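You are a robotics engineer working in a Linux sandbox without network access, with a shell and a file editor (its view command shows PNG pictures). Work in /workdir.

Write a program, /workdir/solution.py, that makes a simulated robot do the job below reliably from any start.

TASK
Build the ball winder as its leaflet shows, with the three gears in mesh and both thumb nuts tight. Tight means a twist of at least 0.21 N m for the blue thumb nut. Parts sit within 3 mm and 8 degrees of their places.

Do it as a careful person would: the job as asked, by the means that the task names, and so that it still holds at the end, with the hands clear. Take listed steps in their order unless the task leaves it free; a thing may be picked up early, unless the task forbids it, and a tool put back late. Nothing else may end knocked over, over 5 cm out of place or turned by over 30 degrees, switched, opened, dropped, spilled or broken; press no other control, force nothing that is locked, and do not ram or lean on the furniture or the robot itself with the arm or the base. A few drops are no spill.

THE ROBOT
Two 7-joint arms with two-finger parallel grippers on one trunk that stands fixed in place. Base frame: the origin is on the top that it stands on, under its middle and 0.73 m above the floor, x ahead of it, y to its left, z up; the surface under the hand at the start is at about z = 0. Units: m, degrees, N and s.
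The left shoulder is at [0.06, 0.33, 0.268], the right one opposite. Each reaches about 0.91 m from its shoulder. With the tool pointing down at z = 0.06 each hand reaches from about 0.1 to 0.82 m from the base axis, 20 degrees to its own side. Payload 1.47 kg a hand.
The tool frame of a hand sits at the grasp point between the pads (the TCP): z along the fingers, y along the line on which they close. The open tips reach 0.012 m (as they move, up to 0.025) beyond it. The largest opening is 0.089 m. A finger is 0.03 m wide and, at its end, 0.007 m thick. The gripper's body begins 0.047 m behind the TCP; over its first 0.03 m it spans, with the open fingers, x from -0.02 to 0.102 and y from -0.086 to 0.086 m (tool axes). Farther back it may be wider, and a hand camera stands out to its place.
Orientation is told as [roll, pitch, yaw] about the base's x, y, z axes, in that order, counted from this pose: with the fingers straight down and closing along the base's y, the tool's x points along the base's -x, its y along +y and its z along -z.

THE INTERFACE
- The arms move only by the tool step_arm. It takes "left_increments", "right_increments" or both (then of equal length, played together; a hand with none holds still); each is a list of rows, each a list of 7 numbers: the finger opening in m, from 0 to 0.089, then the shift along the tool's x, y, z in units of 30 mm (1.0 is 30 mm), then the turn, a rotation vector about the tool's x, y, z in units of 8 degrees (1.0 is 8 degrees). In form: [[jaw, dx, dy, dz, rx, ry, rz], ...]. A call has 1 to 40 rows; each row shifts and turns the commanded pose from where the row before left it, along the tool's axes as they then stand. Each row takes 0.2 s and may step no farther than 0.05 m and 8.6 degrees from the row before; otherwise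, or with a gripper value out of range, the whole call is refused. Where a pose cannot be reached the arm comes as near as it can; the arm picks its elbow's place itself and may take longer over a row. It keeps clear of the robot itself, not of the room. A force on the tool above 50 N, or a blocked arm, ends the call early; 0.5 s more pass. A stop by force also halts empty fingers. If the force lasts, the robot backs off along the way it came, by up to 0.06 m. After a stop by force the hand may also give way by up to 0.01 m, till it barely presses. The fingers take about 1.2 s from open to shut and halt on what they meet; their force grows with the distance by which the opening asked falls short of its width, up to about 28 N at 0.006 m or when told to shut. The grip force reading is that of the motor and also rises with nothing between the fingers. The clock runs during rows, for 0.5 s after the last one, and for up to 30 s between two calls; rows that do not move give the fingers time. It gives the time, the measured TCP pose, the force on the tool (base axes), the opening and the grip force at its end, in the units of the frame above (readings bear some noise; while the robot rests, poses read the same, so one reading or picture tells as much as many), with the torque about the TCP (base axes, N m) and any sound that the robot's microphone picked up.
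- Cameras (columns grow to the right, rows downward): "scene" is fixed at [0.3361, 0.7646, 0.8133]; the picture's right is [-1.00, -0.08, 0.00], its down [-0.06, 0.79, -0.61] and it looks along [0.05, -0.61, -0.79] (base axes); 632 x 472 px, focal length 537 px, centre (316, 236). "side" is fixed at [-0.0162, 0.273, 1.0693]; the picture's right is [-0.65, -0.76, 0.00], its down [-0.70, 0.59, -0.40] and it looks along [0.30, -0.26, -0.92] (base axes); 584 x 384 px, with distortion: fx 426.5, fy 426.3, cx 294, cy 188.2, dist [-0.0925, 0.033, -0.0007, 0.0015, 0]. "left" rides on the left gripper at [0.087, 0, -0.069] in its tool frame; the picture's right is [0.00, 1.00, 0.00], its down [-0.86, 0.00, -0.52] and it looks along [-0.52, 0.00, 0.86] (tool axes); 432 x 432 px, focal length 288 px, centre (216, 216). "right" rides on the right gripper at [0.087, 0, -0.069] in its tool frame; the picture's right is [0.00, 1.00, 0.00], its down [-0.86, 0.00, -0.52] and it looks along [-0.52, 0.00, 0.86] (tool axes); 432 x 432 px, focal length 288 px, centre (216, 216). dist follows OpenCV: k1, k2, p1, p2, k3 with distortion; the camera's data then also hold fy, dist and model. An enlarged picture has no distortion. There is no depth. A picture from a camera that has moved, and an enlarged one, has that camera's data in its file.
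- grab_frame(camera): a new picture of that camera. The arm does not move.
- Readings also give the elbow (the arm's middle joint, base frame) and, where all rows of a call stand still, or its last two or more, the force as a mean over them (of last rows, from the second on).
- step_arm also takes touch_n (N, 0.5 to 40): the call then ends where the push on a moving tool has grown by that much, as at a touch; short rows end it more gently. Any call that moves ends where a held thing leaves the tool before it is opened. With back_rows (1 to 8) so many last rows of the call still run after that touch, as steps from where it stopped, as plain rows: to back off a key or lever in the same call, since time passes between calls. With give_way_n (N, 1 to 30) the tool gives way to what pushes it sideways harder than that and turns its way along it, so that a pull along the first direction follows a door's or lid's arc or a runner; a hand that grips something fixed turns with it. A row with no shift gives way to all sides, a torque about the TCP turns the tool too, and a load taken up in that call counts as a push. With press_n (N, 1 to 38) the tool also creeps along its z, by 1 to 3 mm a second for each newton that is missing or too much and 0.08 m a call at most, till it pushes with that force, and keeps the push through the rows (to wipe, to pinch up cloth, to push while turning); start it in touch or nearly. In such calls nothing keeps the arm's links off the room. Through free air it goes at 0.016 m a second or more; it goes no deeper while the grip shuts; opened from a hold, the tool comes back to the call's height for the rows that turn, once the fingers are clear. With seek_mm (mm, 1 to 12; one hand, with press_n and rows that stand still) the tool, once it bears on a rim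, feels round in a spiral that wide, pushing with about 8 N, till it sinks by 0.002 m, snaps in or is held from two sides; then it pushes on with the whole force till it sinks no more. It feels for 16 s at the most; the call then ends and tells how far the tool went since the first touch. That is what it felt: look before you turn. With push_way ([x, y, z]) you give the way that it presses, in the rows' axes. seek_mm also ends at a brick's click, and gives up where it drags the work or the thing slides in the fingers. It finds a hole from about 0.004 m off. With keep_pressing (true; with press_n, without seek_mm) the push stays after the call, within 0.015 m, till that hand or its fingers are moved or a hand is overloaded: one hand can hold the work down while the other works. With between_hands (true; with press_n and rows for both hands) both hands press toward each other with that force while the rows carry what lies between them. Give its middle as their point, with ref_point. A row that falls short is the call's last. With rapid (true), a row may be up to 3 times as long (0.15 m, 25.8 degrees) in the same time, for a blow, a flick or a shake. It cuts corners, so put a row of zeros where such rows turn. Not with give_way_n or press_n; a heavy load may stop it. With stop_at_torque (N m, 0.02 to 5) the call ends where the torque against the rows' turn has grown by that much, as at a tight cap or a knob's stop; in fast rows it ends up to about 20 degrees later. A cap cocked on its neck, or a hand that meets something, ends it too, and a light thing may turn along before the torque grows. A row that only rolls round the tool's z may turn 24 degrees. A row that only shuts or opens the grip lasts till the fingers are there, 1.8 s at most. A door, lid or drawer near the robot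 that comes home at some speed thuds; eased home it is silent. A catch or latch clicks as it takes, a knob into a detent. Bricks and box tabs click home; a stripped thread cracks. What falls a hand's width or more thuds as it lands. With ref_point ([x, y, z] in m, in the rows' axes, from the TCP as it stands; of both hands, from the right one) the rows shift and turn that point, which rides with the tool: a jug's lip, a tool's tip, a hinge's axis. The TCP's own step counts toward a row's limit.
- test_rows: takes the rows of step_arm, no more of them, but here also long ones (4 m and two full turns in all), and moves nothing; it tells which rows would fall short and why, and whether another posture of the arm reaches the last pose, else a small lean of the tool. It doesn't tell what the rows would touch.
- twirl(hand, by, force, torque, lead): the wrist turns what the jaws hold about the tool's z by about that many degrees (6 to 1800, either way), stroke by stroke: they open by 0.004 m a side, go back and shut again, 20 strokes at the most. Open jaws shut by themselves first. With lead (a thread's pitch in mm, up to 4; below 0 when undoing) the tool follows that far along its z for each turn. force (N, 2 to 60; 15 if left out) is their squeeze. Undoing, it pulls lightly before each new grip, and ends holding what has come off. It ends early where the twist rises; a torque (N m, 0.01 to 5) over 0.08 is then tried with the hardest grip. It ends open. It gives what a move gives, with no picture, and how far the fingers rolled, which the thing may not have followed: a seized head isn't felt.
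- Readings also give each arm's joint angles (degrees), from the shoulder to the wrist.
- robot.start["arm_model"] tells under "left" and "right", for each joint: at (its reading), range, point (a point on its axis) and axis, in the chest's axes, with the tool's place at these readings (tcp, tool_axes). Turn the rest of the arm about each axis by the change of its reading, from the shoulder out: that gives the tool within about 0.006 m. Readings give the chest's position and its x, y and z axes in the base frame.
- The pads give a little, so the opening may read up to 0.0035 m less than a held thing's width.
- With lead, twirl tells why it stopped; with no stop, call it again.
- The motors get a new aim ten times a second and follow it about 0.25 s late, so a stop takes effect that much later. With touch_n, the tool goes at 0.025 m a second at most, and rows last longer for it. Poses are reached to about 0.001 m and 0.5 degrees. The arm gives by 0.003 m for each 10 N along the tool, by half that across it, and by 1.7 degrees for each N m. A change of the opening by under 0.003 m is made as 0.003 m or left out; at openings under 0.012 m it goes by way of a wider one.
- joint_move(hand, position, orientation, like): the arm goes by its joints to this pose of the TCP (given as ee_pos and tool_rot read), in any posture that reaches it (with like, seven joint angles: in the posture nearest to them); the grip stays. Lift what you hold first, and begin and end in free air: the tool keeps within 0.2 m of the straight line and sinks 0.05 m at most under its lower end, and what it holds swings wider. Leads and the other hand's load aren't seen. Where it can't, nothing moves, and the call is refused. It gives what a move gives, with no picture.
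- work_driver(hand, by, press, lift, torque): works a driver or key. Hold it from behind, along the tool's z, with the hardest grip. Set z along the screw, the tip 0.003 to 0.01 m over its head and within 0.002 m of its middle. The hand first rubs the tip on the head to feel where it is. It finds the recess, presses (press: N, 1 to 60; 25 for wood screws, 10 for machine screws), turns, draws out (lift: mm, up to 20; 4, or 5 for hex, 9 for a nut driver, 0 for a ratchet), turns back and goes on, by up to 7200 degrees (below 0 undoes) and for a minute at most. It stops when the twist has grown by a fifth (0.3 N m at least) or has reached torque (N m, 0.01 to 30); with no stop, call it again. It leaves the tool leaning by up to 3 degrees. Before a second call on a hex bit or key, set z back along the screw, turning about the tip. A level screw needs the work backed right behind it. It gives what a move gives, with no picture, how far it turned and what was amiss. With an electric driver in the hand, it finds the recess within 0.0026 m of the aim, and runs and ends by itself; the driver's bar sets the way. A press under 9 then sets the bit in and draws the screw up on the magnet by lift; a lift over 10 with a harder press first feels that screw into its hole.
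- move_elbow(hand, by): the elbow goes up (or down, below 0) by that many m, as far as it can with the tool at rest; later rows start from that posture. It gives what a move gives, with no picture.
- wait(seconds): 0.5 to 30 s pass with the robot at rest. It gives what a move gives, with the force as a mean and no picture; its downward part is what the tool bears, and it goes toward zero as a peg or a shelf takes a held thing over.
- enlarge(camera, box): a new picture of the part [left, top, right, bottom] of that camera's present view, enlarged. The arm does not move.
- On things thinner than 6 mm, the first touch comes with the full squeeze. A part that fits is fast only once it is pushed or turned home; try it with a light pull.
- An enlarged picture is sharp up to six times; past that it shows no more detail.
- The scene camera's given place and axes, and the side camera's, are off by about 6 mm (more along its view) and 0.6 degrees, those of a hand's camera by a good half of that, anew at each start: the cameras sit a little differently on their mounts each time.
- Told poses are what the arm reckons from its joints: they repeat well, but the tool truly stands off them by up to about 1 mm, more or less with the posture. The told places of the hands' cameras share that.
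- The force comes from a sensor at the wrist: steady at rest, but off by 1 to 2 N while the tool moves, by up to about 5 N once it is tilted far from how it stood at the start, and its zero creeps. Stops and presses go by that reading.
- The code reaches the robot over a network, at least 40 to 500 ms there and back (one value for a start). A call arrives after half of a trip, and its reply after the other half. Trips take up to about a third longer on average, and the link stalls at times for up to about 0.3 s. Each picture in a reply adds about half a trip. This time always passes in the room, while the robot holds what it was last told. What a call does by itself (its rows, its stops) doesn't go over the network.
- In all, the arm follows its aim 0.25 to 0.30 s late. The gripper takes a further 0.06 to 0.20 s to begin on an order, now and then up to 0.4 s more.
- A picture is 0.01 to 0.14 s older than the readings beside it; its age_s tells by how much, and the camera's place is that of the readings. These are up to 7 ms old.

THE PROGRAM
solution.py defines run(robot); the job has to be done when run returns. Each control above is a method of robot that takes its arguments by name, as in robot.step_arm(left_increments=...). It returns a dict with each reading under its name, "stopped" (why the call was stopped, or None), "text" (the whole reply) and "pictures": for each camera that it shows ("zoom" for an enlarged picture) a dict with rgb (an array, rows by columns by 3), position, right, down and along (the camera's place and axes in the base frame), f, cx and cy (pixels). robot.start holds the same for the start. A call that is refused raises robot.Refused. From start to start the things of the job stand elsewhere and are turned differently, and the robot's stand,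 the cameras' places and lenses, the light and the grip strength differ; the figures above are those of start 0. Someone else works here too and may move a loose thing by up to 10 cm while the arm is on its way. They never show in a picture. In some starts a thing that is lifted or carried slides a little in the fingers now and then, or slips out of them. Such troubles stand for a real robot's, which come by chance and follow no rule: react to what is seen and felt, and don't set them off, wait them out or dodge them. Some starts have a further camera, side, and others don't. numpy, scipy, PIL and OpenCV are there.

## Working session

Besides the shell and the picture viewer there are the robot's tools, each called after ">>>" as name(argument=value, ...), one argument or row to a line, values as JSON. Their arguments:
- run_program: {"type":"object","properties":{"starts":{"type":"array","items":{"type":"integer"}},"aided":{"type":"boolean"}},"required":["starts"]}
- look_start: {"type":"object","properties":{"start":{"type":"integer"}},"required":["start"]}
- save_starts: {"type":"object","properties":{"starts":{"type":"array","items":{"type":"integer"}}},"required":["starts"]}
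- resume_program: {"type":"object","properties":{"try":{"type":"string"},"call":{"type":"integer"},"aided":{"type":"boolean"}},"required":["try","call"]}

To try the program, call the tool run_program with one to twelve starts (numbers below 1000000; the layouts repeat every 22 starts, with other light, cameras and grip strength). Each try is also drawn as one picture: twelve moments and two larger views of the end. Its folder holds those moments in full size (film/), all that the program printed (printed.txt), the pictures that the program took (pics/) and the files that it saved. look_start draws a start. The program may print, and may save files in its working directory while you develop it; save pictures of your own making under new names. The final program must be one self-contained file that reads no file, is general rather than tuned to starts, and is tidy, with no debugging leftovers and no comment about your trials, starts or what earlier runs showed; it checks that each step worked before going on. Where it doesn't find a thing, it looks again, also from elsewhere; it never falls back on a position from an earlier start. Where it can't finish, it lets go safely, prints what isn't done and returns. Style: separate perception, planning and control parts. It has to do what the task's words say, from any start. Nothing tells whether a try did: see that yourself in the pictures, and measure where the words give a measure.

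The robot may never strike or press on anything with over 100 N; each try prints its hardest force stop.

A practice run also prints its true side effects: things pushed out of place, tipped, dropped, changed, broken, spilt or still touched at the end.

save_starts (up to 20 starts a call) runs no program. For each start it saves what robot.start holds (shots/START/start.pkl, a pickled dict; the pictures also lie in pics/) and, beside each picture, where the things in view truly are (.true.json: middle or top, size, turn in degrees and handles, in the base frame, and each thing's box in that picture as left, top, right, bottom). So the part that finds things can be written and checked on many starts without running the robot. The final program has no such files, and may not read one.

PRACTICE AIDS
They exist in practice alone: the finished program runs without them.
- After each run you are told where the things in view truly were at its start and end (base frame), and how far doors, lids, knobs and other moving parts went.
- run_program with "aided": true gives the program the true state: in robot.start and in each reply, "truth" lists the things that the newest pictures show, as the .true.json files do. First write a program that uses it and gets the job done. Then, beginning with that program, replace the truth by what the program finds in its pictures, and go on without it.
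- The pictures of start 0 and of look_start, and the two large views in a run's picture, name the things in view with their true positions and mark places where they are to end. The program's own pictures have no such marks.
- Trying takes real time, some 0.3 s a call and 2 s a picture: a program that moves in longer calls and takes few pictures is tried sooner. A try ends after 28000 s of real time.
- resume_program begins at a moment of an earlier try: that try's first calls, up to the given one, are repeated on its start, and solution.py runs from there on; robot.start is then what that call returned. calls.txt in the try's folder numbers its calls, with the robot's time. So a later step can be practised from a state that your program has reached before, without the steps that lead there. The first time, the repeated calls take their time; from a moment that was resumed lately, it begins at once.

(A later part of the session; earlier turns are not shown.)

```bash
cd /workdir/dev; cat src/72_look.py src/74_handle.py
```

```text
BASE_VIEWS = ((0.27, 0, 0), (0.26, -60, 35), (0.26, 60, 35), (0.27, 0, 50))     # reach, yaw, tilt
SURVEY_VIEWS = ([(-0.055, y, 0) for y in (0.09, 0.27, 0.44)]                    # x and y from the base, tilt
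                + [(0.155, y, 18) for y in (0.44, 0.27, 0.09)])


def try_travel(hand, postures):
    """Go to the first of some postures that can be reached.  Returns whether one could."""
    for posture in postures:
        try:
            hand.travel(posture)
            return True
        except Trouble as trouble:
            note('try_travel', trouble)  #DBG
            if hand.load:
                raise
    return False


def look_from(hand, tool):
    space = hand.airspace()
    return (space.obstacles.clearance(hand.cloud, tool) > 2 * MM
            and try_travel(hand, space.postures(tool, hand.joints)[0][:20:8]))


def find_bearings(hand):
    """Find the base, and calibrate the hand's camera on it.  Returns the pictures taken."""
    optics = hand.optics
    for x, y in ((0.36, 0.1), (0.33, -0.05), (0.4, 0.3), (0.45, 0.0)):
        if not look_from(hand, camera_over([x, y * hand.side, 0], 0.45, 0, 0)):
            continue
        views = [hand.picture()]
        optics.base = find_base(views[0])
        if optics.base is None:
            continue
        if hand.bench.base is None:
            hand.bench.base = optics.base
        features = apply(optics.base, np.array([(*POST_HOLES[0], 0), (*GUIDE_HOLE, 0), IDLER_AXLE, SPOOL_AXLE]) * MM)
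        for reach, yaw, tilt in BASE_VIEWS:
            if look_from(hand, camera_over(apply(optics.base, [0.005, -0.01, 0.011]), reach, yaw * hand.side, tilt)):
                views += [hand.picture(), hand.close_up(features, 20 * MM)]
        if len(views) >= 7 and calibrate(optics, views):
            note('calibrated', hand.name, fmt(optics.base), fmt(inverse(CAMERA_IN_TOOL) @ optics.mount)); keep_optics(hand.rig)  #DBG
            return [view.renewed() for view in views if view.f == views[0].f]
    raise Trouble(f"the {hand.name} camera does not find the base")


def survey(hand, shift=(0.0, 0.0)):
    """Pictures of this hand's half of the bench."""
    views = []
    for x, y, tilt in SURVEY_VIEWS:
        target = hand.optics.base[:3, 3] * [1, 1, 0] + [x + shift[0], (y + shift[1]) * hand.side, 0]
        if look_from(hand, camera_over(target, 0.33, 0, tilt)):
            views.append(hand.picture())
    return views


def look_around(hand, target, size, count, views=(), without=(), close=True):
    """Add pictures of a place from new sides."""
    views = list(views)
    for _ in range(count):
        postures = viewpoints(hand.space(*without), hand.joints, hand.cloud, target, size, [v.eye for v in views])
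        if try_travel(hand, postures[:3]):
            views.append(hand.close_up(target[None], size + 8 * MM) if close else hand.picture())
    return views


def stood_flat(hand, kind, pose):
    """The pose made exactly upright on the ground, or None if it is far from that."""
    around = pose[:3, 3] + 4 * MM * np.array([EX, -EX, EY, -EY])
    grounds = ground_level(hand.bench.base, around) + hand.optics.base[2, 3] - BOARD_LEVEL
    level = min(np.add.outer(grounds, np.array(kind.perches) * MM).ravel(), key=lambda z: abs(z - pose[2, 3]))
    if angle_between(pose[:3, 2], EZ) > 6 or abs(level - pose[2, 3]) > 2.5 * MM:
        return None
    upright = turned(pose, swing(pose[:3, 2], EZ), apply(pose, kind.shape.middle))
    return shifted(upright, (level - upright[2, 3]) * EZ)


def remeasure(hand, part, views):
    """Fit a loose part anew, as the last of the views shows it.  Returns whether it is where it was thought."""
    kind, screens = part.kind, hand.bench.screens(part)
    found, doubt = settle(kind, part.pose, views, screens, spread(3, 1.5, 3, 5)), spread(0.5, 0.5, 0.7, 1)
    uprights = [stood_flat(hand, kind, pose) for pose in (found.pose, part.pose)]
    for upright in [pose for pose in uprights if pose is not None][:1]:
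        flat = settle(kind, upright, views, screens, spread(3, 0.4, 0.01, 5))
        if flat.support > found.support - 0.06:
            found, doubt = flat, spread(1, 0.1, 0.01, 2)
    last = settle(kind, found.pose, views[-1:], screens, doubt, 1)
    sure = found.support > 0.5 and last.support > 0.42 and min(found.score, last.score) > FAIR_SCORE
    note('remeasure', kind.name, len(views), 'score %.2f %.2f support %.2f %.2f' % (found.score, last.score, found.support, last.support), fmt(part.pose), '->', fmt(last.pose), 'OK' if sure else 'UNSURE')  #DBG
    show(views[-1], [(kind.shape, last.pose)], ('loose ' if sure else 'unsure ') + kind.name, screens)  #DBG
    if sure:
        part.pose = last.pose
    return sure


def right_way_up(hand, part, found, views):
    """A sighting of a round part or that of its upended twin: the one whose holes show and that does not sink in."""
    def merit(sighting):
        corners = apply(sighting.pose, kind.shape.corners) + (bench.base - hand.optics.base)[2, 3] * EZ
        sunk = -Obstacles(bench.blocks(part)).distances(corners).min()
        holes = hole_evidence(kind.shape, sighting.pose, views, screens)
        note('   twin %.2f sunk %.1f holes %.2f' % (sighting.score, sunk / MM, holes), fmt(sighting.pose))  #DBG
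        return sighting.score * (1 + 0.3 * holes - 0.06 * max(sunk / MM - 1.5, 0))

    kind, bench, screens = part.kind, hand.bench, hand.bench.screens(part)
    upended = found.pose @ turned(np.eye(4), turn(EX, 180), kind.shape.middle)
    return max(found, settle(kind, upended, views, screens, spread(4, 4, 8, 10), 5), key=merit)


def study(hand, part, views=(), least=FAIR_SCORE):
    """Measure a loose part from several sides.  Returns whether it was seen, with at least this score."""
    kind, screens = part.kind, hand.bench.screens(part)
    views = look_around(hand, part.middle, kind.shape.reach, 3 - len(views), views, [part])
    if len(views) < 2:
        return False
    found = settle_turned(kind, part.pose, views, screens, spread(4, 4, 8, 10), 3)
    if max(view.likeness(kind.colour).mean() for view in views) > 0.02:
        for tilts, enough in ((kind.rests, 0.6), (range(10, 180, 20), GOOD_SCORE)):
            if found.score < enough:
                other = locate(kind, part.middle, 12 * MM, views, screens, hand.bench.ground, tilts)
                found = max(found, other, key=lambda sighting: sighting.score)
    if not kind.period and kind is not WASHER:
        found = right_way_up(hand, part, found, views)
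    note('study', kind.name, len(views), 'score %.2f support %.2f' % (found.score, found.support), fmt(part.pose), '->', fmt(found.pose))  #DBG
    for i, v in enumerate(views): show(v, [(kind.shape, found.pose)], 'study%d %s' % (i, kind.name), screens)  #DBG
    if found.score < least or found.support < 0.45:
        return False
    part.pose, part.views = found.pose, views
    return True


def measure_load(hand):
    """Find how the part now sits in the fingers.  Returns whether the picture showed that."""
    load, kind = hand.load, hand.load.part.kind
    view = hand.close_up(apply(hand.held, kind.shape.corners), 10 * MM)
    pose = fit_in_hand(kind, view, load.in_hand, tip_reach(load.width) - 8 * MM, hand.bench.screens())
    note('in hand', kind.name, 'NOT SEEN' if pose is None else 'support %.2f ' % edge_support(kind.shape, pose, [view], hand.bench.screens()) + fmt(inverse(load.in_hand) @ inverse(view.tool) @ pose))  #DBG
    show(view, [(kind.shape, hand.held if pose is None else pose)], 'held ' + kind.name, hand.bench.screens())  #DBG
    if pose is not None:
        load.in_hand = inverse(view.tool) @ pose
    return pose is not None


def sight_base(hand, place):
    """How the base, with all that is fitted, seems moved at a place, from where the hand now stands."""
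    bench, view = hand.bench, hand.picture()
    screens = [(hand.load.part.kind.shape, hand.held)] + [part.piece for part in bench.in_state("loose")]
    fit = Fit(BASE_SHAPE, bench.base, [view], spread(1, 0.7, 0.01, 0.1), screens, frame=make_pose(place),
              riders=[part.piece for part in bench.in_state("fitted")], wobble=0)
    fit.refine(2, 1.5, 1, 0.7, 0.5)
    note('sight', 'support %.2f' % fit.support, mm(fit.values[:3]), 'sd', mm(fit.errors[:3]))  #DBG
    show(view, [(s, fit.motion @ p) for s, p in fit.pieces], 'sight', screens + fit.pieces)  #DBG
    return fit.motion if fit.support > 0.3 else np.eye(4)


def sight_mate(hand, mate, motion):
    """Note how a fitted part has turned on its axle.  Returns how it seems moved, given how the base does."""
    view = hand.close_up(mate.outline)
    screens = hand.bench.screens(mate) + [(hand.load.part.kind.shape, hand.held)]
    fit = Fit(mate.kind.shape, motion @ mate.pose, [view], spread(0.6, 0.4, 0.7, 4), screens,
              frame=motion @ mate.pose, wobble=0)
    fit.search(spread(0.9, 0, 0, 7)).refine(1, 1, 0.7, 0.5)
    note('mate', mate.kind.name, 'support %.2f seen %.0f' % (fit.support, fit.seen / MM), fmt(inverse(motion @ mate.pose) @ fit.pose))  #DBG
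    show(view, [(mate.kind.shape, fit.pose)], 'mate', screens)  #DBG
    if fit.support < 0.45 or fit.seen < 40 * MM:
        return motion
    mate.pose = spun(mate.pose, np.degrees(fit.values[5]))
    return fit.pose @ inverse(mate.pose)


def check_seated(hand, part, step):
    """Look at a part that has been set in, and note how it is turned.  Returns whether it sits right."""
    kind, screens = part.kind, hand.bench.screens(part)
    views = [hand.close_up(part.outline)]
    for _ in range(3):
        found = settle_turned(kind, part.pose, views, screens, spread(1, 1, 1.5, 5), 1.5)
        note('seated', kind.name, len(views), 'score %.2f support %.2f' % (found.score, found.support), fmt(inverse(part.pose) @ found.pose))  #DBG
        show(views[-1], [(kind.shape, found.pose)], 'seated ' + kind.name, screens)  #DBG
        pose = step.seated(part.pose, found.pose)
        if found.support > 0.5 and found.score > 0.1 and pose is not None:
            part.pose = pose
            return True
        if len(views) < 3:
            views = look_around(hand, part.middle, kind.shape.reach, 1, views, [part])
    return False


def find_on_seat(hand, kind, seat):
    """A part that is caught on its seat's pin or in its hole, at whatever height and however cocked, or None."""
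    def best_of(guesses):
        return max((settle_turned(kind, guess, views, screens, spread(1.5, 1.5, 4, 8), 2) for guess in guesses),
                   key=lambda sighting: sighting.score)

    screens = hand.bench.screens()
    views = look_around(hand, apply(seat.poses[0], kind.shape.middle), kind.shape.reach + seat.entry / 2, 3)
    found = best_of(shifted(seat.poses[0], height * seat.axis) for height in np.arange(0, seat.entry + 3 * MM, 3 * MM))
    for _ in range(2):
        if found.support < 0.65:
            found = best_of(turned(found.pose, turn(turn(EZ, angle) @ EX, 12), found.pose[:3, 3])
                            for angle in range(0, 360, 60))
    note('on seat', kind.name, 'score %.2f support %.2f' % (found.score, found.support), fmt(inverse(seat.poses[0]) @ found.pose))  #DBG
    return Part(kind, found.pose, views=views) if found.score > FAIR_SCORE and found.support > 0.55 else None


THREAD_PITCH = 1.25     # mm
TIGHT = 0.3             # N m; well over the 0.21 that is asked for
STUCK = 7.0             # N; far more than any one part weighs


def paces(*stretches):
    """Row lengths for stretches of (length, longest row), at most 40 in all."""
    steps = []
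    for length, pace in stretches:
        if length > 0.05 * MM:
            count = int(np.ceil(length / pace))
            steps += [length / count] * count
    return steps[:40]


def close_on(hand, transfer):
    """From the high pose of a transfer: close in on its part, measure it once more and grip it."""
    part, visit = transfer.part, transfer.pick
    kind, views = part.kind, part.views
    part.views, part.doubtful = [], True
    hand.glide(visit.near)
    if not remeasure(hand, part, views + [hand.close_up(part.outline)]):
        raise Trouble(f"the {kind.name} does not lie as it did")
    contact = part.pose @ transfer.in_part
    near = contact @ inverse(visit.contact) @ visit.near
    hand.glide(near)
    way = (contact - hand.aim)[:3, 3]
    hand.feel(way, paces((np.linalg.norm(way), 4 * MM)), 6)
    arrived = hand.miss(contact) < 2.5 * MM
    if arrived:
        if part.outline[:, 2].max() < hand.bench.ground(part.middle) + 8.5 * MM:
            hand.feel(-EZ, paces((6 * MM, 0.5 * MM)), 3)    # so thin a part is pinched off the very ground
        hand.set_jaw(SHUT)
    note('gripped', kind.name, arrived, 'opening %.1f of %.1f' % (hand.opening / MM, transfer.width / MM), fmt(inverse(hand.tool) @ part.pose), 'F', hand.force)  #DBG
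    if not (arrived and max(transfer.width - 4.5 * MM, MM) < hand.opening < transfer.width + 2 * MM):
        hand.set_jaw(transfer.width + JAW_PLAY)
        hand.glide(near)
        raise Trouble(f"the fingers did not close on the {kind.name}")


def take(hand, transfer):
    """From the high pose of a transfer: grip its part and lift it to travelling height."""
    part, kind = transfer.part, transfer.part.kind
    with hand.venture(transfer.pick.contact):
        close_on(hand, transfer)
    if part.outline[:, 2].min() > hand.bench.ground(part.middle) + 5 * MM and kind is WASHER:
        hand.bench.perches.append(slab((-9, 9), (-9, 9), (-8, 0)).at(part.pose))
    part.state = "held"
    hand.load = Load(part, centred(inverse(hand.tool) @ part.pose), transfer.width)
    if kind is NUT and hand.bench.over_axle(part.middle):
        unscrew(hand)
    lift(hand, transfer.pick.lift, np.linalg.norm(transfer.pick.lift))
    measure_load(hand)
    hand.rise()


def lift(hand, direction, height):
    """Draw the load away from where it stands, or let go of it if it holds fast there."""
    if height > MM and hand.feel(direction, paces((height, 5 * MM)), STUCK):
        part = hand.load.part
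        note('LIFT stopped', hand.force, hand.rig.readings['stopped'])  #DBG
        let_go(hand, hand.held, "loose")
        raise Trouble(f"the {part.kind.name} holds fast")


def push_free(hand, part, shove):
    """Move a part that cannot be gripped where it lies.  It has to be looked for afterwards."""
    hand.set_jaw(SHUT)
    hand.travel(shove.posture)
    hand.glide(shove.start)
    hand.bench.lose(part, part.middle + shove.way)
    hand.feel(shove.approach, paces((9 * MM, MM)), 5)
    note('   met', fmt(hand.tool), hand.force, hand.rig.readings['stopped'])  #DBG
    if shove.approach[2] < 0:
        down = (hand.aim[:3, :3].T @ shove.approach).tolist()
        hand.step([hand.aim] * 5 + hand.line_to(shifted(hand.aim, shove.way), 0.015), press_n=4, push_way=down)
        hand.aim = hand.tool
    else:
        hand.feel(shove.way, paces((np.linalg.norm(shove.way), 4 * MM)), 12)
    note('   shoved', fmt(hand.tool), hand.force, hand.rig.readings['stopped'])  #DBG
    hand.glide(shifted(hand.aim, -5 * MM * shove.approach), within=4 * MM)
    hand.rise()


def carry_to(hand, seat):
    """Bring the load to a little way above a seat.  Returns the pose that it is to have there."""
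    visit = hand.visit(seat)
    if visit is None:
        raise Trouble(f"there is no way to set the {hand.load.part.kind.name} down as it is held")
    with hand.venture(visit.contact):
        hand.travel(visit.posture)
        hand.glide(visit.near)
    return visit.part_pose


def aim_at(hand, step, pose):
    """Where the load has to go, as the hand's camera sees it from here, given about where that is."""
    bench, kind = hand.bench, step.kind
    motion = sight_base(hand, pose[:3, 3])
    mate, near = step.mate(bench), hand.aim
    if mate:
        aside = near @ make_pose([-kind.shape.high[0] * bool(step.host), 0, 0])
        if hand.space().obstacles.clearance(hand.cloud, between([near, aside])) > 3 * MM:
            hand.glide(aside)
        seen = sight_mate(hand, mate, motion)
        motion = seen if step.host else motion
        pose = nearest(step.seat(bench).poses, pose)
        hand.glide(near)
    if not measure_load(hand):
        hand.rise()
        if not measure_load(hand):
            hand.misfits += 1
            raise Trouble(f"the camera does not show how the {kind.name} is held")
        hand.glide(near)
    goal = motion @ pose
    if not kind.period:
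        goal = make_pose(goal[:3, 3], swing(hand.held[:3, 2], goal[:3, 2]) @ hand.held[:3, :3])
    return goal


def height_over(hand, goal):
    return float((hand.held - goal)[:3, 3] @ goal[:3, 2])


def slide_on(hand, goal, entry, home, seek):
    """Set the load on its pin or into its hole and slide it down.  Returns whether it got to a height."""
    axis, part = goal[:3, 2], hand.load.part
    hand.glide(shifted(goal, (entry + 3 * MM) * axis) @ inverse(hand.load.in_hand), 0.04)
    note('lined up', fmt(inverse(goal) @ hand.held), 'F', hand.force)  #DBG
    rest = hand.force  #DBG
    beyond_seat = 0 if part.kind is WASHER else 2 * MM
    hand.feel(-axis, paces((6 * MM, MM), (entry - 7 * MM, 3 * MM), (4 * MM + beyond_seat, MM)), 6)
    note('slid', fmt(inverse(goal) @ hand.held), 'dF', hand.force - rest, (hand.rig.readings['stopped'] or '')[:18])  #DBG
    if height_over(hand, goal) > home:
        hand.press(-axis, 8, seek_mm=seek)
        note('sought', fmt(inverse(goal) @ hand.held), 'dF', hand.force - rest, (hand.rig.readings['stopped'] or '')[:18])  #DBG
    if home < height_over(hand, goal) < entry - 4.5 * MM:
        hand.press(-axis, 20)
        note('pushed', fmt(inverse(goal) @ hand.held), 'dF', hand.force - rest, (hand.rig.readings['stopped'] or '')[:18])  #DBG
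    measure_load(hand)
    note('   left', fmt(inverse(goal) @ hand.held))  #DBG
    return height_over(hand, goal) < home + 0.7 * MM


def true_up(hand, step):
    """Swing the load round its axle, with what it sits on, till they face the way that the leaflet shows."""
    bench = hand.bench
    pointer = hand.held if step.kind.period else step.mate(bench).pose
    degrees = wrap(FACING - heading((inverse(bench.base) @ pointer)[:3, 0]))
    note('off by %.1f' % degrees)  #DBG
    if abs(degrees) > 1:
        matrix, pivot = turn(EZ, degrees), apply(bench.base, np.array(step.axle) * MM)
        hand.step(hand.line_to(turned(hand.aim, matrix, pivot), 0.01, 10), touch_n=15)
        note('   swung', hand.force, hand.rig.readings['stopped'])  #DBG
        for part in bench.in_state("fitted"):
            if distance(part.pose[:2, 3], pivot[:2]) < 45 * MM:
                part.pose = turned(part.pose, matrix, pivot)


def let_go(hand, pose, state):
    """Open the fingers, with the part at this pose, and draw them back and up."""
    load, tool = hand.load, hand.aim
    hand.set_jaw(load.width + JAW_PLAY)
    hand.load, load.part.pose, load.part.state = None, pose, state
    hand.glide(withdrawal(load.part.kind, pose, tool, load.width), 0.06, 4 * MM)
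    hand.rise()


def screw_down(hand, goal):
    """Turn a nut that stands on its thread till it is tight.  Returns whether it got so."""
    load, axis = hand.load, goal[:3, 2]
    for _ in range(7):
        hand.jaw = load.width + JAW_PLAY
        stopped = hand.move("twirl", None, hand=hand.name, by=900, lead=THREAD_PITCH, torque=TIGHT)
        height = height_over(hand, goal)
        note('twirl', fmt(inverse(goal) @ hand.held), stopped)  #DBG
        if stopped and "torque asked" in stopped:
            return True
        if stopped and "nothing" in stopped or height < -3 * MM:
            break
        upright = make_pose(goal[:3, 3] + max(height, 0) * axis, swing(hand.held[:3, 2], axis) @ hand.held[:3, :3])
        hand.glide(upright @ inverse(load.in_hand), 0.02)
    return False


def unscrew(hand):
    """Undo the nut between the fingers till it has come off its thread."""
    load = hand.load
    for _ in range(5):
        hand.jaw = load.width + JAW_PLAY
        stopped = hand.move("twirl", None, hand=hand.name, by=-900, lead=-THREAD_PITCH, torque=3 * TIGHT)
        note('untwirl', fmt(hand.held), stopped)  #DBG
        if stopped and "come off" in stopped:
            hand.jaw = SHUT
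            return
    let_go(hand, hand.held, "loose")
    raise Trouble("the thumb nut does not come off")


def set_in(hand, step):
    """Carry the load to its seat, fit it there and let go."""
    part, kind = hand.load.part, step.kind
    for seek in (2, 3, 4):
        seat = step.seat(hand.bench)
        pose = carry_to(hand, seat)
        goal = aim_at(hand, step, pose)
        if slide_on(hand, goal, seat.entry, step.home * MM, seek):
            if step.axle:
                true_up(hand, step)
            done = kind is not NUT or screw_down(hand, goal)
            let_go(hand, step.home_pose(hand.bench, goal), "fitted")
            if done and check_seated(hand, part, step):
                return
            hand.bench.lose(part, part.middle)
            raise Dropped(f"the {kind.name} does not sit right")
        lift(hand, seat.axis, seat.entry + 12 * MM - height_over(hand, goal))
        hand.rise()
    hand.misfits += 1
    raise Trouble(f"the {kind.name} does not go on")


def set_down(hand, seat):
    """Lay the load down on the ground at a seat."""
    part, pose = hand.load.part, carry_to(hand, seat)
    measure_load(hand)
    hand.glide(shifted(pose, 26 * MM * EZ) @ inverse(hand.load.in_hand), 0.05)
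    fall = apply(pose, part.kind.shape.corners)[:, 2].min() - MAT_LEVEL
    hand.feel(-EZ, paces((20 * MM, 2 * MM), (fall + 10 * MM, MM)), 3)
    note('set down', part.kind.name, fmt(pose), fmt(hand.held), hand.rig.readings['stopped'])  #DBG
    let_go(hand, make_pose([*hand.held[:2, 3], pose[2, 3] - fall], pose[:3, :3]), "loose")
```

```bash
cd /workdir/dev; cat src/70_hand.py src/32_bench.py src/58_seats.py
```

```text
# =============================================================================
# CONTROL
# =============================================================================

OPEN, SHUT = 0.089, 0.0
ROW_SECONDS = 0.2
FIXTURES = [(Shape([lathe((0, 66), (14, 66), count=16), lathe((0, 52), (270, 52), count=16)], spacing=0.05),
             make_pose([0.06, side * 0.33, 0])) for side in (1, -1)]
FIXTURES.append((Shape([box(*CENTRE_POLE)], spacing=0.2), np.eye(4)))


class Trouble(Exception):
    """A step did not go as planned."""


class Impasse(Exception):
    """The job cannot go on."""


class Refusal(Trouble):
    """The robot would not carry out a call."""


class Dropped(Trouble):
    """A part left the fingers."""


@dataclass
class Load:
    """A part between the fingers, with its pose in the tool's frame."""
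    part: Part
    in_hand: np.ndarray
    width: float


class Rig:
    """The robot with its latest readings, and the bench that it works at."""

    def __init__(self, robot):
        self.robot, self.readings = robot, dict(robot.start)
        self.bench = Bench()
        trace('start', {}, robot.start); CALLS[0] = 0  #DBG
        self.hands = {name: Hand(self, name) for name in HANDS}

    def call(self, control, **arguments):
        try:
            reply = getattr(self.robot, control)(**arguments)
        except self.robot.Refused as refusal:
            trace('refused', arguments, dict(text=str(refusal))); CALLS[0] -= 1; note('REFUSED', control, refusal)  #DBG
            raise Refusal(f"{control} refused: {refusal}") from refusal
        if "left_ee_pos" in reply:
            self.readings = reply
        trace(control, arguments, reply)  #DBG
        return reply


class Hand:
    """One arm with its gripper and camera."""

    def __init__(self, rig, name):
        self.rig, self.name, self.bench = rig, name, rig.bench
        start = rig.robot.start
        self.arm = Arm(start["arm_model"][name], np.array(start["chest position"]))
        self.side = np.sign(self.arm.shoulder[1])
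        self.optics = Optics(inverse(self.tool) @ told_pose(start["pictures"][name]))
        self.jaw, self.load = OPEN, None
        self.barred = []                            # tool poses at which something went wrong
        self.misfits = 0                            # how often it could not get a part onto its seat
        self.aim, self.steady = self.tool, True     # the commanded pose, and whether the arm has come to rest

    def reading(self, key):
        return np.array(self.rig.readings[f"{self.name}_{key}"], float)

    @property
    def other(self):
        return next(hand for hand in self.rig.hands.values() if hand is not self)

    @property
    def tool(self):
        matrix = Rotation.from_euler("xyz", self.reading("tool_rot"), degrees=True).as_matrix()
        return make_pose(self.reading("ee_pos"), matrix @ TOOL_DOWN)

    @property
    def joints(self):
        return self.reading("joint angles")

    @property
    def opening(self):
        return float(self.reading("opening"))

    @property
    def force(self):
        return self.reading("contact_force")

    @property
    def held(self):
        """The pose of the part between the fingers."""
        return self.tool @ self.load.in_hand

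    @property
    def cloud(self):
        load = self.load
        return loaded_cloud(load.part.kind, load.in_hand, load.width) if load else jaw_cloud(self.opening)

    def parking(self):
        """The posture in which this arm waits, out of the other's way."""
        tool = make_pose([0.3, 0.38 * self.side, 0.38], tool_down(0, 10))
        return self.airspace().postures(tool)[0][0]

    def space(self, *without, leeway=0.0):
        """Where this hand may work once the other arm is parked."""
        return Space(self.arm, self.bench.blocks(*without), self.other.arm, self.other.parking, self.barred, leeway)

    def visit(self, seat):
        """A way to bring the load to a seat, if need be with less room than was planned, or None."""
        load = self.load
        sites = (seat.site(self.space(leeway=leeway), load.part.kind) for leeway in (0, 1.5 * MM))
        return next(filter(None, (site.visit(inverse(centred(load.in_hand)), load.width) for site in sites)), None)

    def airspace(self):
        """Where this hand may travel: above all that could stand on the bench."""
        level = SAFE_LEVEL - (25 if self.bench.parts else 8) * MM
        blanket = slab((-1000, 1000), (-1000, 1000), (-200, level / MM))
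        return Space(self.arm, self.bench.blocks() + [blanket], self.other.arm, self.other.joints)

    @contextlib.contextmanager
    def venture(self, tool):
        """If the way to this pose leads into trouble, later plans shun it."""
        self.barred.append(tool)
        yield
        self.barred.pop()

    # ---- moves

    def move(self, control, aim, **arguments):
        """Call a control that moves this hand toward an aim.  Returns why it was stopped, if it was."""
        reply = self.rig.call(control, **arguments)
        stopped, self.steady = reply["stopped"], False
        self.aim = self.tool if stopped or aim is None or "out of reach" in reply["text"] else aim
        if self.load and self.jaw == SHUT and self.opening < max(self.load.width - 6 * MM, MM):
            load, self.load = self.load, None
            self.bench.lose(load.part, apply(self.tool, [0, 0, 0.02]))
            self.set_jaw(load.width + JAW_PLAY)     # they may have shut on a thinner piece of it
            raise Dropped(f"the {load.part.kind.name} slipped from the fingers")
        return stopped

    def step(self, poses, **options):
        """One row of step_arm to each of the poses."""
        rows = []
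        for before, after in zip([self.aim, *poses], poses):
            change = inverse(before) @ after
            rows.append([float(v) for v in (self.jaw, *change[:3, 3] / 0.03, *np.degrees(rotvec(change[:3, :3])) / 8)])
        return self.move("step_arm", poses[-1], **{f"{self.name}_increments": rows}, **options)

    def line_to(self, goal, speed, turn_speed=30.0):
        """A pose for each row of a straight move, at these speeds per second."""
        shift, spin = (goal - self.aim)[:3, 3], rotvec(goal[:3, :3] @ self.aim[:3, :3].T)
        seconds = max(np.linalg.norm(shift) / speed, np.degrees(np.linalg.norm(spin)) / turn_speed)
        count = int(np.clip(np.ceil(seconds / ROW_SECONDS), 1, 40))
        return [make_pose(self.aim[:3, 3] + share * shift, rotation(share * spin) @ self.aim[:3, :3])
                for share in np.arange(1, count + 1) / count]

    def miss(self, goal):
        """How far the tool is from a pose, counting a turn by what it does 3 cm away."""
        change = inverse(self.tool) @ goal
        return float(np.linalg.norm(change[:3, 3]) + 0.03 * np.linalg.norm(rotvec(change[:3, :3])))

    def glide(self, goal, speed=0.1, within=1.8 * MM):
        """Go straight to a pose through free air."""
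        for _ in range(2):
            stopped = self.step(self.line_to(goal, speed))
            if stopped:
                raise Trouble(f"the {self.name} hand was stopped: {stopped}")
            if self.miss(goal) > within:
                self.come_to_rest()
            if self.miss(goal) <= within:
                return
            note('MISS', mm((self.tool - goal)[:3, 3]))  #DBG
            self.aim = self.tool
        if self.miss(goal) > within + 2 * MM:
            raise Trouble(f"the {self.name} hand falls short of its goal")

    def feel(self, direction, steps, touch):
        """Go along a direction, a row for each step, till the push grows by touch newtons."""
        start, direction = self.aim, unit(direction)
        stopped = self.step([shifted(start, way * direction) for way in np.cumsum(steps)], touch_n=touch)
        if stopped and "row's line" in stopped:
            self.aim = shifted(start, direction * ((self.tool - start)[:3, 3] @ direction))
        return stopped

    def press(self, direction, force, **options):
        """Push along a direction with so many newtons, and ease off again."""
        way = (self.aim[:3, :3].T @ direction).tolist()
        self.step([self.aim] * 5, press_n=force, push_way=way, **options)
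        note('   pressed', fmt(self.tool), self.force, self.rig.readings['stopped'])  #DBG
        self.hop(self.joints, self.tool)
        note('   eased', fmt(self.tool), self.force, self.rig.readings['stopped'])  #DBG

    def set_jaw(self, opening):
        self.jaw = min(opening, OPEN)
        self.step([self.aim])

    def hop(self, joints, tool=None):
        tool = self.arm.tools(joints)[0] if tool is None else tool
        angles = Rotation.from_matrix(tool[:3, :3] @ TOOL_DOWN).as_euler("xyz", degrees=True)
        return self.move("joint_move", tool, hand=self.name, position=tool[:3, 3].tolist(),
                         orientation=angles.tolist(), like=joints.tolist())

    def sweep(self, goal, most=60.0):
        """Go to a posture along a straight line of the joints, in hops of so many degrees at most."""
        start = self.joints
        count = int(np.abs(goal - start).max() / most) + 1
        for share in np.arange(1, count + 1) / count:
            try:
                stopped = self.hop(start + share * (goal - start))
            except Refusal:
                if most < 20:
                    raise
                return self.sweep(goal, most / 2)
            if stopped:
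                self.hop(start + (share - 1 / count) * (goal - start))
                raise Trouble(f"the {self.name} arm was stopped: {stopped}")
            if np.abs(self.joints - start - share * (goal - start)).max() > 10: note('POSTURE', np.round(start + share * (goal - start)), np.round(self.joints))  #DBG

    def rise(self):
        """Go straight up to travelling height."""
        high = aloft(self.space(), self.aim, self.cloud)
        if self.miss(high) > 5 * MM:
            self.glide(high, within=10 * MM)

    def step_aside(self):
        """Go a little way sideways, to where there is most room overhead, if the way there is clear."""
        space, cloud = self.space(), self.cloud
        goals = [shifted(self.aim, turn(EZ, angle) @ EX * 0.03) for angle in range(0, 360, 45)]
        goals = [goal for goal in goals if space.things.clearance(cloud, between([self.aim, goal])[1:]) > 2 * MM]
        if goals:
            self.glide(max(goals, key=lambda goal: space.obstacles.clearance(
                cloud, between([goal, shifted(goal, 0.1 * EZ)]), 0.06)), within=10 * MM)

    def travel(self, posture):
        if np.abs(posture - self.joints).max() > 1:
            path = self.airspace().route(self.joints, posture, self.cloud)
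            if path is None:
                raise Trouble(f"no way for the {self.name} arm")
            for waypoint in path:
                self.sweep(waypoint)

    def park(self):
        if np.abs(self.parking - self.joints).max() > 8:
            self.travel(self.parking)

    # ---- pictures

    def screens(self):
        """The robot's own pieces that may stand before this hand's camera."""
        screens = [(finger_shape(int(self.opening / MM)), self.tool)] + FIXTURES
        for hand, links in ((self, BALL_LINKS < 5), (self.other, BALL_LINKS < 7)):
            screens += [(ball_shape(int(radius / MM)), make_pose(centre))
                        for centre, radius in zip(hand.arm.balls(hand.joints)[0, links], BALL_RADII[links])]
        return screens

    def come_to_rest(self):
        if not self.steady:
            self.rig.call("wait", seconds=0.6)
            self.steady = True

    def picture(self):
        self.come_to_rest()
        reply = self.rig.call("grab_frame", camera=self.name)
        return View(reply["pictures"][self.name], self.optics, self.tool, self.screens())

    def close_up(self, points, margin=8 * MM):
        """An enlarged picture that takes in these points and a margin round them."""
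        self.come_to_rest()
        local = apply(inverse(self.tool @ self.optics.mount), points)
        pixels = 216 + 288 * local[:, :2] / np.maximum(local[:, 2:], 0.01)
        low, high = np.clip(pixels.min(0), 0, 432), np.clip(pixels.max(0), 0, 432)
        side = int(max((high - low).max() + 2 * 288 * margin / max(local[:, 2].mean(), 0.01), 72))
        if side > 380:
            return self.picture()
        left, top = (int(v) for v in np.clip((low + high - side) / 2, 0, 432 - side))
        reply = self.rig.call("enlarge", camera=self.name, box=[left, top, left + side, top + side])
        return View(reply["pictures"]["zoom"], self.optics, self.tool, self.screens())


@dataclass(eq=False)
class Part:
    kind: Kind
    pose: np.ndarray
    state: str = "loose"        # or "held", "fitted", "prop"
    views: list = field(default_factory=list)   # close-ups of it as it lies now
    doubtful: bool = False      # whether it may have moved since it was measured
    hemmed: bool = False        # whether there has once been no way to take it
    stopovers: list = field(default_factory=list)   # where it has been laid down on the way to its seat

    @property
    def middle(self):
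        return apply(self.pose, self.kind.shape.middle)

    @property
    def tilt(self):
        return angle_between(self.pose[:3, 2], EZ)

    @property
    def outline(self):
        return apply(self.pose, self.kind.shape.corners)

    @property
    def blocks(self):
        return [block.at(self.pose, 2 * MM * (self.state == "loose")) for block in self.kind.blocks]

    @property
    def piece(self):
        return self.kind.shape, self.pose


class Bench:
    """What is known of the base and of the parts around it."""

    def __init__(self):
        self.base = None
        self.parts = []
        self.perches = []       # what parts stood on before they were taken
        self.traces = {}        # by the name of each kind that has gone astray, where it was last

    def of_kind(self, kind, state=None):
        return [part for part in self.parts if part.kind.name == kind.name and state in (None, part.state)]

    def in_state(self, state):
        return [part for part in self.parts if part.state == state]

    def others(self, without):
        return [part for part in self.parts if part not in without and part.state != "held"]

    def screens(self, *without):
        return ([(BASE_SHAPE, self.base), (LEAFLET_SHAPE, self.base)]
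                + [part.piece for part in self.others(without)])

    def blocks(self, *without):
        if self.base is None:
            return [slab((-1000, 1000), (520 * side, 1500 * side), (0, 2000)) for side in (1, -1)]
        return ([block.at(self.base) for block in GROUND_BLOCKS + ROOM_BLOCKS + BASE_BLOCKS] + self.perches
                + [block for part in self.others(without) for block in part.blocks])

    def ground(self, points):
        """The level on which a thing would lie at each of some points."""
        level = ground_level(self.base, points)
        for gear in (part for part in self.in_state("fitted") if part.kind.teeth):
            over = np.linalg.norm(points[..., :2] - gear.pose[:2, 3], axis=-1) < 2 * MM * gear.kind.teeth
            level = np.where(over, BOARD_LEVEL + 16 * MM, level)
        return level

    def over_axle(self, point):
        local = apply(inverse(self.base), point)
        return any(distance(local[:2], np.array(axle[:2]) * MM) < 6 * MM for axle in AXLES)

    def missing(self):
        return [kind for kind in KINDS if len(self.of_kind(kind)) < kind.count]

    def add(self, part):
        self.parts.append(part)
        if part.kind is GUIDE and part.tilt < 10 and self.ground(part.middle) < BOARD_LEVEL:
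            self.parts = [other for other in self.parts if other.kind is not GUIDE_STAND]
            self.parts.append(Part(GUIDE_STAND, part.pose, "prop"))

    def lose(self, part, place):
        self.parts.remove(part)
        self.traces[part.kind.name] = place

    def candidates(self, kind, views):
        """Sightings of parts of a kind that are not yet known, the best first."""
        wanted, sightings = kind.count - len(self.of_kind(kind)), []
        places = GroundMap(self.base, *BENCH_AREA, 3 * MM, self.ground).likely_places(kind, views, self.screens())
        for place in itertools.islice(places, wanted + 8):
            screens = self.screens() + [(kind.shape, s.pose) for s in sightings if s.score > FAIR_SCORE]
            near = views_of(place, views)
            if len(near) >= 2:
                found = locate(kind, place, 8 * MM + 0.4 * kind.body.reach, near, screens, self.ground)
                sightings = self._distinct(kind, sightings + [found])
            if sum(s.score > GOOD_SCORE for s in sightings) == wanted:
                break
        return sightings

    def _distinct(self, kind, sightings):
        """The best of some sightings that take up room of their own."""
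        taken, kept = [part.middle for part in self.others(())], []
        for sighting in sorted(sightings, key=lambda s: -s.score):
            middle = apply(sighting.pose, kind.shape.middle)
            if all(distance(middle, other) > min(kind.shape.high[0], 12 * MM) for other in taken):
                taken.append(middle)
                kept.append(sighting)
        return kept

    def take_stock(self, views):
        """Add the parts that the views show."""
        for kind in self.missing():
            sightings = self.candidates(kind, views)
            for sighting in sightings[:kind.count - len(self.of_kind(kind))]:
                LOG.append((kind, sighting, ' '.join('%.2f' % s.score for s in sightings if s.score > 0.1)))  #DBG
                if sighting.score > FAIR_SCORE:
                    self.add(Part(kind, sighting.pose))

    def gone_from(self, view, part):
        """Whether a view shows bare ground where a part was."""
        body = view.mask([(part.kind.body, part.pose)])
        seen = body & view.free(self.screens(part), part.outline[:, 2].min(), 2 * MM)
        if not view.inside(view.project(part.middle), 10) or seen.sum() < max(0.6 * body.sum(), 40):
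            return False
        bare = np.max([view.likeness(ground)[seen] for ground in BACKDROPS[-1]], axis=0).mean()
        return bare > 0.5 and view.likeness(part.kind.colour)[seen].mean() < 0.35


FACING = -90.0      # the heading, on the base, of the crank gear's and the spool head's x axes


def on_base(x, y, z, spin=0.0):
    return make_pose(np.array([x, y, z]) * MM, turn(EZ, spin))


def look_alikes(kind, pose):
    """The pose with every turn about its axis that looks the same."""
    return [spun(pose, a) for a in np.arange(0, 359, kind.period or 15)]


def nearest(poses, pose):
    return min(poses, key=lambda other: np.linalg.norm(other - pose))


def meshing(kind, pose, partner):
    """The pose turned as little as it takes for this gear's gap to face the partner's tooth."""
    toward = heading(pose[:3, 3] - partner.pose[:3, 3])
    phase = (toward - heading(partner.pose[:3, 0])) * partner.kind.teeth / 360
    wanted = toward + 180 - (0.5 - phase) * 360 / kind.teeth
    return spun(pose, wrap(wanted - heading(pose[:3, 0]), 360 / kind.teeth))


@dataclass
class Step:
    """One part of the leaflet: where it sits on the base or, if it has one, on its host."""
    title: str
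    kind: Kind
    pose: np.ndarray
    entry: float            # mm above its seat at which it meets its pin or hole
    host: Kind = None
    partner: Kind = None    # the gear that it meshes with
    fall: float = 0.0       # mm above its seat at which it is let go, where the fingers have no room
    home: float = 1.5       # mm above its seat to which a push must at least bring it
    axle: tuple = None      # the axle round which it turns, if it must end up FACING the right way
    twist: float = 12.0     # how far it may be turned from the way that it was to go on

    def mate(self, bench):
        """The fitted part whose turn matters to this one, if there is one."""
        return next((part for part in bench.in_state("fitted") if part.kind in (self.host, self.partner)), None)

    def seat(self, bench):
        pose = (self.mate(bench).pose if self.host else bench.base) @ self.pose
        if self.partner:
            pose = meshing(self.kind, pose, self.mate(bench))
        if self.kind is HEAD:
            pose = min((spun(pose, a) for a in SQUARE), key=lambda p: p[:3, 0] @ bench.base[:3, 1])
        pose = pose @ make_pose(self.fall * MM * EZ)
        return Seat(look_alikes(self.kind, pose), (self.entry - self.fall) * MM, pose[:3, 2])

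    def home_pose(self, bench, like):
        """Where the part ends up once it is let go: of the poses that look alike, the nearest to one."""
        return nearest(self.seat(bench).poses, like) @ make_pose(-self.fall * MM * EZ)

    def seated(self, home, seen):
        """The home pose turned as the part was seen to be, or None if the part does not sit there."""
        off = inverse(home) @ seen
        spin = wrap(heading(off[:3, 0]), self.kind.period) if self.kind.period else 0.0
        if np.linalg.norm(off[:3, 3]) > 2.5 * MM or angle_between(off[:3, 2], EZ) > 4 or abs(spin) > self.twist:
            return None
        return spun(home, spin)


STEPS = [
    Step("bush on the spool axle", BUSH, on_base(*SPOOL_AXLE[:2], 0), SPOOL_AXLE[2]),
    Step("bush on the idler axle", BUSH, on_base(*IDLER_AXLE[:2], 0), IDLER_AXLE[2]),
    Step("bush on the crank axle", BUSH, on_base(*CRANK_AXLE[:2], 0), CRANK_AXLE[2]),
    Step("crank gear", CRANK_GEAR, on_base(*CRANK_AXLE[:2], 4, FACING), 42.4, axle=CRANK_AXLE, twist=2.5),
    Step("idler gear", IDLER, on_base(*IDLER_AXLE[:2], 4), 42.4, partner=CRANK_GEAR),
    Step("spool gear", SPOOL_GEAR, on_base(*SPOOL_AXLE[:2], 4), 26, partner=IDLER),
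    Step("washer on the idler axle", WASHER, on_base(*IDLER_AXLE[:2], 30), 16.4, fall=4, home=3),
    Step("washer on the crank axle", WASHER, on_base(*CRANK_AXLE[:2], 30), 16.4, fall=4, home=3),
    Step("thumb nut on the idler axle", NUT, on_base(*IDLER_AXLE[:2], 33), 13.4, home=7.6),
    Step("thumb nut on the crank axle", NUT, on_base(*CRANK_AXLE[:2], 33), 13.4, home=7.6),
    Step("crank grip", CRANK_GRIP, PIN_ON_CRANK, 40, host=CRANK_GEAR, axle=CRANK_AXLE),
    Step("spool head", HEAD, on_base(0, 0, 16.2), 11.5, host=SPOOL_GEAR, axle=SPOOL_AXLE),
    Step("spool disc", DISC, PIN_ON_HEAD, 57.7, host=HEAD, axle=SPOOL_AXLE),
    Step("winding spool", SPOOL, PIN_ON_HEAD @ on_base(0, 0, 19.6), 38.1, host=HEAD, axle=SPOOL_AXLE),
    Step("inner tension post", POST, on_base(*POST_HOLES[1], -15), 15),
    Step("outer tension post", POST, on_base(*POST_HOLES[0], -15), 15),
    Step("yarn guide", GUIDE, on_base(*GUIDE_HOLE, -15, 90), 15),
]
```

```bash
cd /workdir/runs; ls | tail -12; grep -n -i "washer" 041_start5017/notes.txt | cut -c1-220 | head -40
```

```text
036_start208
036_start209
036_start212
036_start214
041_start208
041_start5017
041_start5026
041_start5036
041_start5063
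041_start5067
041_start5073
041_start5079
9:#114 stock washer 0.82 (225.06 20.03 17.35) tilt 0.03@-39 yaw 0.0 0.82 0.77
10:#114 stock washer 0.77 (225.12 79.98 17.33) tilt 0.03@28 yaw -0.0 0.82 0.77
140:#471 ===== washer on the idler axle
141:#473 plan washer on the idler axle right direct cost 1.4 (0.00 0.00 21.44) tilt 180.00@0 yaw -150.0
143:#482 remeasure washer 1 score 0.78 0.78 support 0.77 0.78 (225.12 79.98 17.33) tilt 0.03@28 yaw -0.0 -> (224.85 79.62 17.20) tilt 0.00@71 yaw 0.0 OK
144:#485 remeasure washer 2 score 0.77 0.76 support 0.78 0.79 (224.85 79.62 17.20) tilt 0.00@71 yaw 0.0 -> (224.61 79.66 17.31) tilt 0.00@-72 yaw 0.0 OK
145:#488 gripped washer True opening 25.6 of 26.0 (-0.21 -0.01 21.49) tilt 179.90@-90 yaw -150.2 F [-0.1  0.4  0.9]
146:#491 in hand washer support 0.89 (0.30 0.03 0.13) tilt 0.07@135 yaw -0.0
148:#500 in hand washer support 0.85 (0.22 0.14 -0.04) tilt 0.18@-153 yaw -0.1
151:#504 in hand washer support 0.80 (-0.29 -0.17 0.28) tilt 0.38@30 yaw -0.0
153:#509 seated washer 1 score 0.25 support 0.80 (-0.05 -0.36 0.02) tilt 0.87@43 yaw -0.0
154:#509 ===== washer on the crank axle
155:#509 plan washer on the crank axle right direct cost 1.3 (0.00 0.00 21.44) tilt 180.00@0 yaw 30.0
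156:#514 remeasure washer 1 score 0.74 0.75 support 0.67 0.69 (225.06 20.03 17.35) tilt 0.03@-39 yaw 0.0 -> (222.43 18.50 9.27) tilt 0.00@25 yaw -0.0 OK
157:#514 plan washer on the crank axle right direct cost 4.8 (0.00 0.00 27.44) tilt 180.00@0 yaw 180.0
158:#521 remeasure washer 2 score 0.61 0.57 support 0.66 0.45 (222.43 18.50 9.27) tilt 0.00@25 yaw -0.0 -> (225.91 19.50 10.87) tilt 0.00@172 yaw -0.0 OK
159:#524 remeasure washer 3 score 0.69 0.74 support 0.64 0.79 (225.91 19.50 10.87) tilt 0.00@172 yaw -0.0 -> (224.53 19.65 16.67) tilt 0.00@-178 yaw -0.0 OK
160:#527 gripped washer True opening 0.0 of 26.0 (0.47 0.20 27.43) tilt 179.90@89 yaw -179.9 F [-0.4  0.3  0.9]
161:#529 TROUBLE the fingers did not close on the washer
162:#530 plan washer on the crank axle right direct cost 1.3 (0.00 0.00 21.44) tilt 180.00@0 yaw -150.0
163:#543 study washer 3 score 0.76 support 0.81 (224.53 19.65 16.67) tilt 0.00@-178 yaw -0.0 -> (225.02 18.08 17.37) tilt 0.35@44 yaw -0.0
164:#543 plan washer on the crank axle right direct cost 1.3 (0.00 0.00 21.44) tilt 180.00@0 yaw -150.0
165:#551 remeasure washer 4 score 0.77 0.77 support 0.80 0.79 (225.02 18.08 17.37) tilt 0.35@44 yaw -0.0 -> (225.02 17.86 17.32) tilt 0.00@58 yaw -0.0 OK
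166:#554 remeasure washer 5 score 0.77 0.77 support 0.80 0.80 (225.02 17.86 17.32) tilt 0.00@58 yaw -0.0 -> (224.85 17.90 17.33) tilt 0.00@-19 yaw -0.0 OK
167:#557 gripped washer True opening 25.6 of 26.0 (-0.37 -0.26 21.56) tilt 179.70@-0 yaw -149.9 F [-0.9  1.5  0.5]
168:#560 in hand washer support 0.88 (0.03 -0.11 0.05) tilt 0.41@-76 yaw -0.0
170:#570 in hand washer support 0.87 (0.18 0.14 -0.03) tilt 0.22@-99 yaw -0.1
173:#574 in hand washer support 0.85 (-0.26 -0.16 0.29) tilt 0.20@21 yaw -0.1
175:#579 seated washer 1 score 0.82 support 0.83 (-0.05 -0.28 -0.32) tilt 0.44@86 yaw -0.0
```

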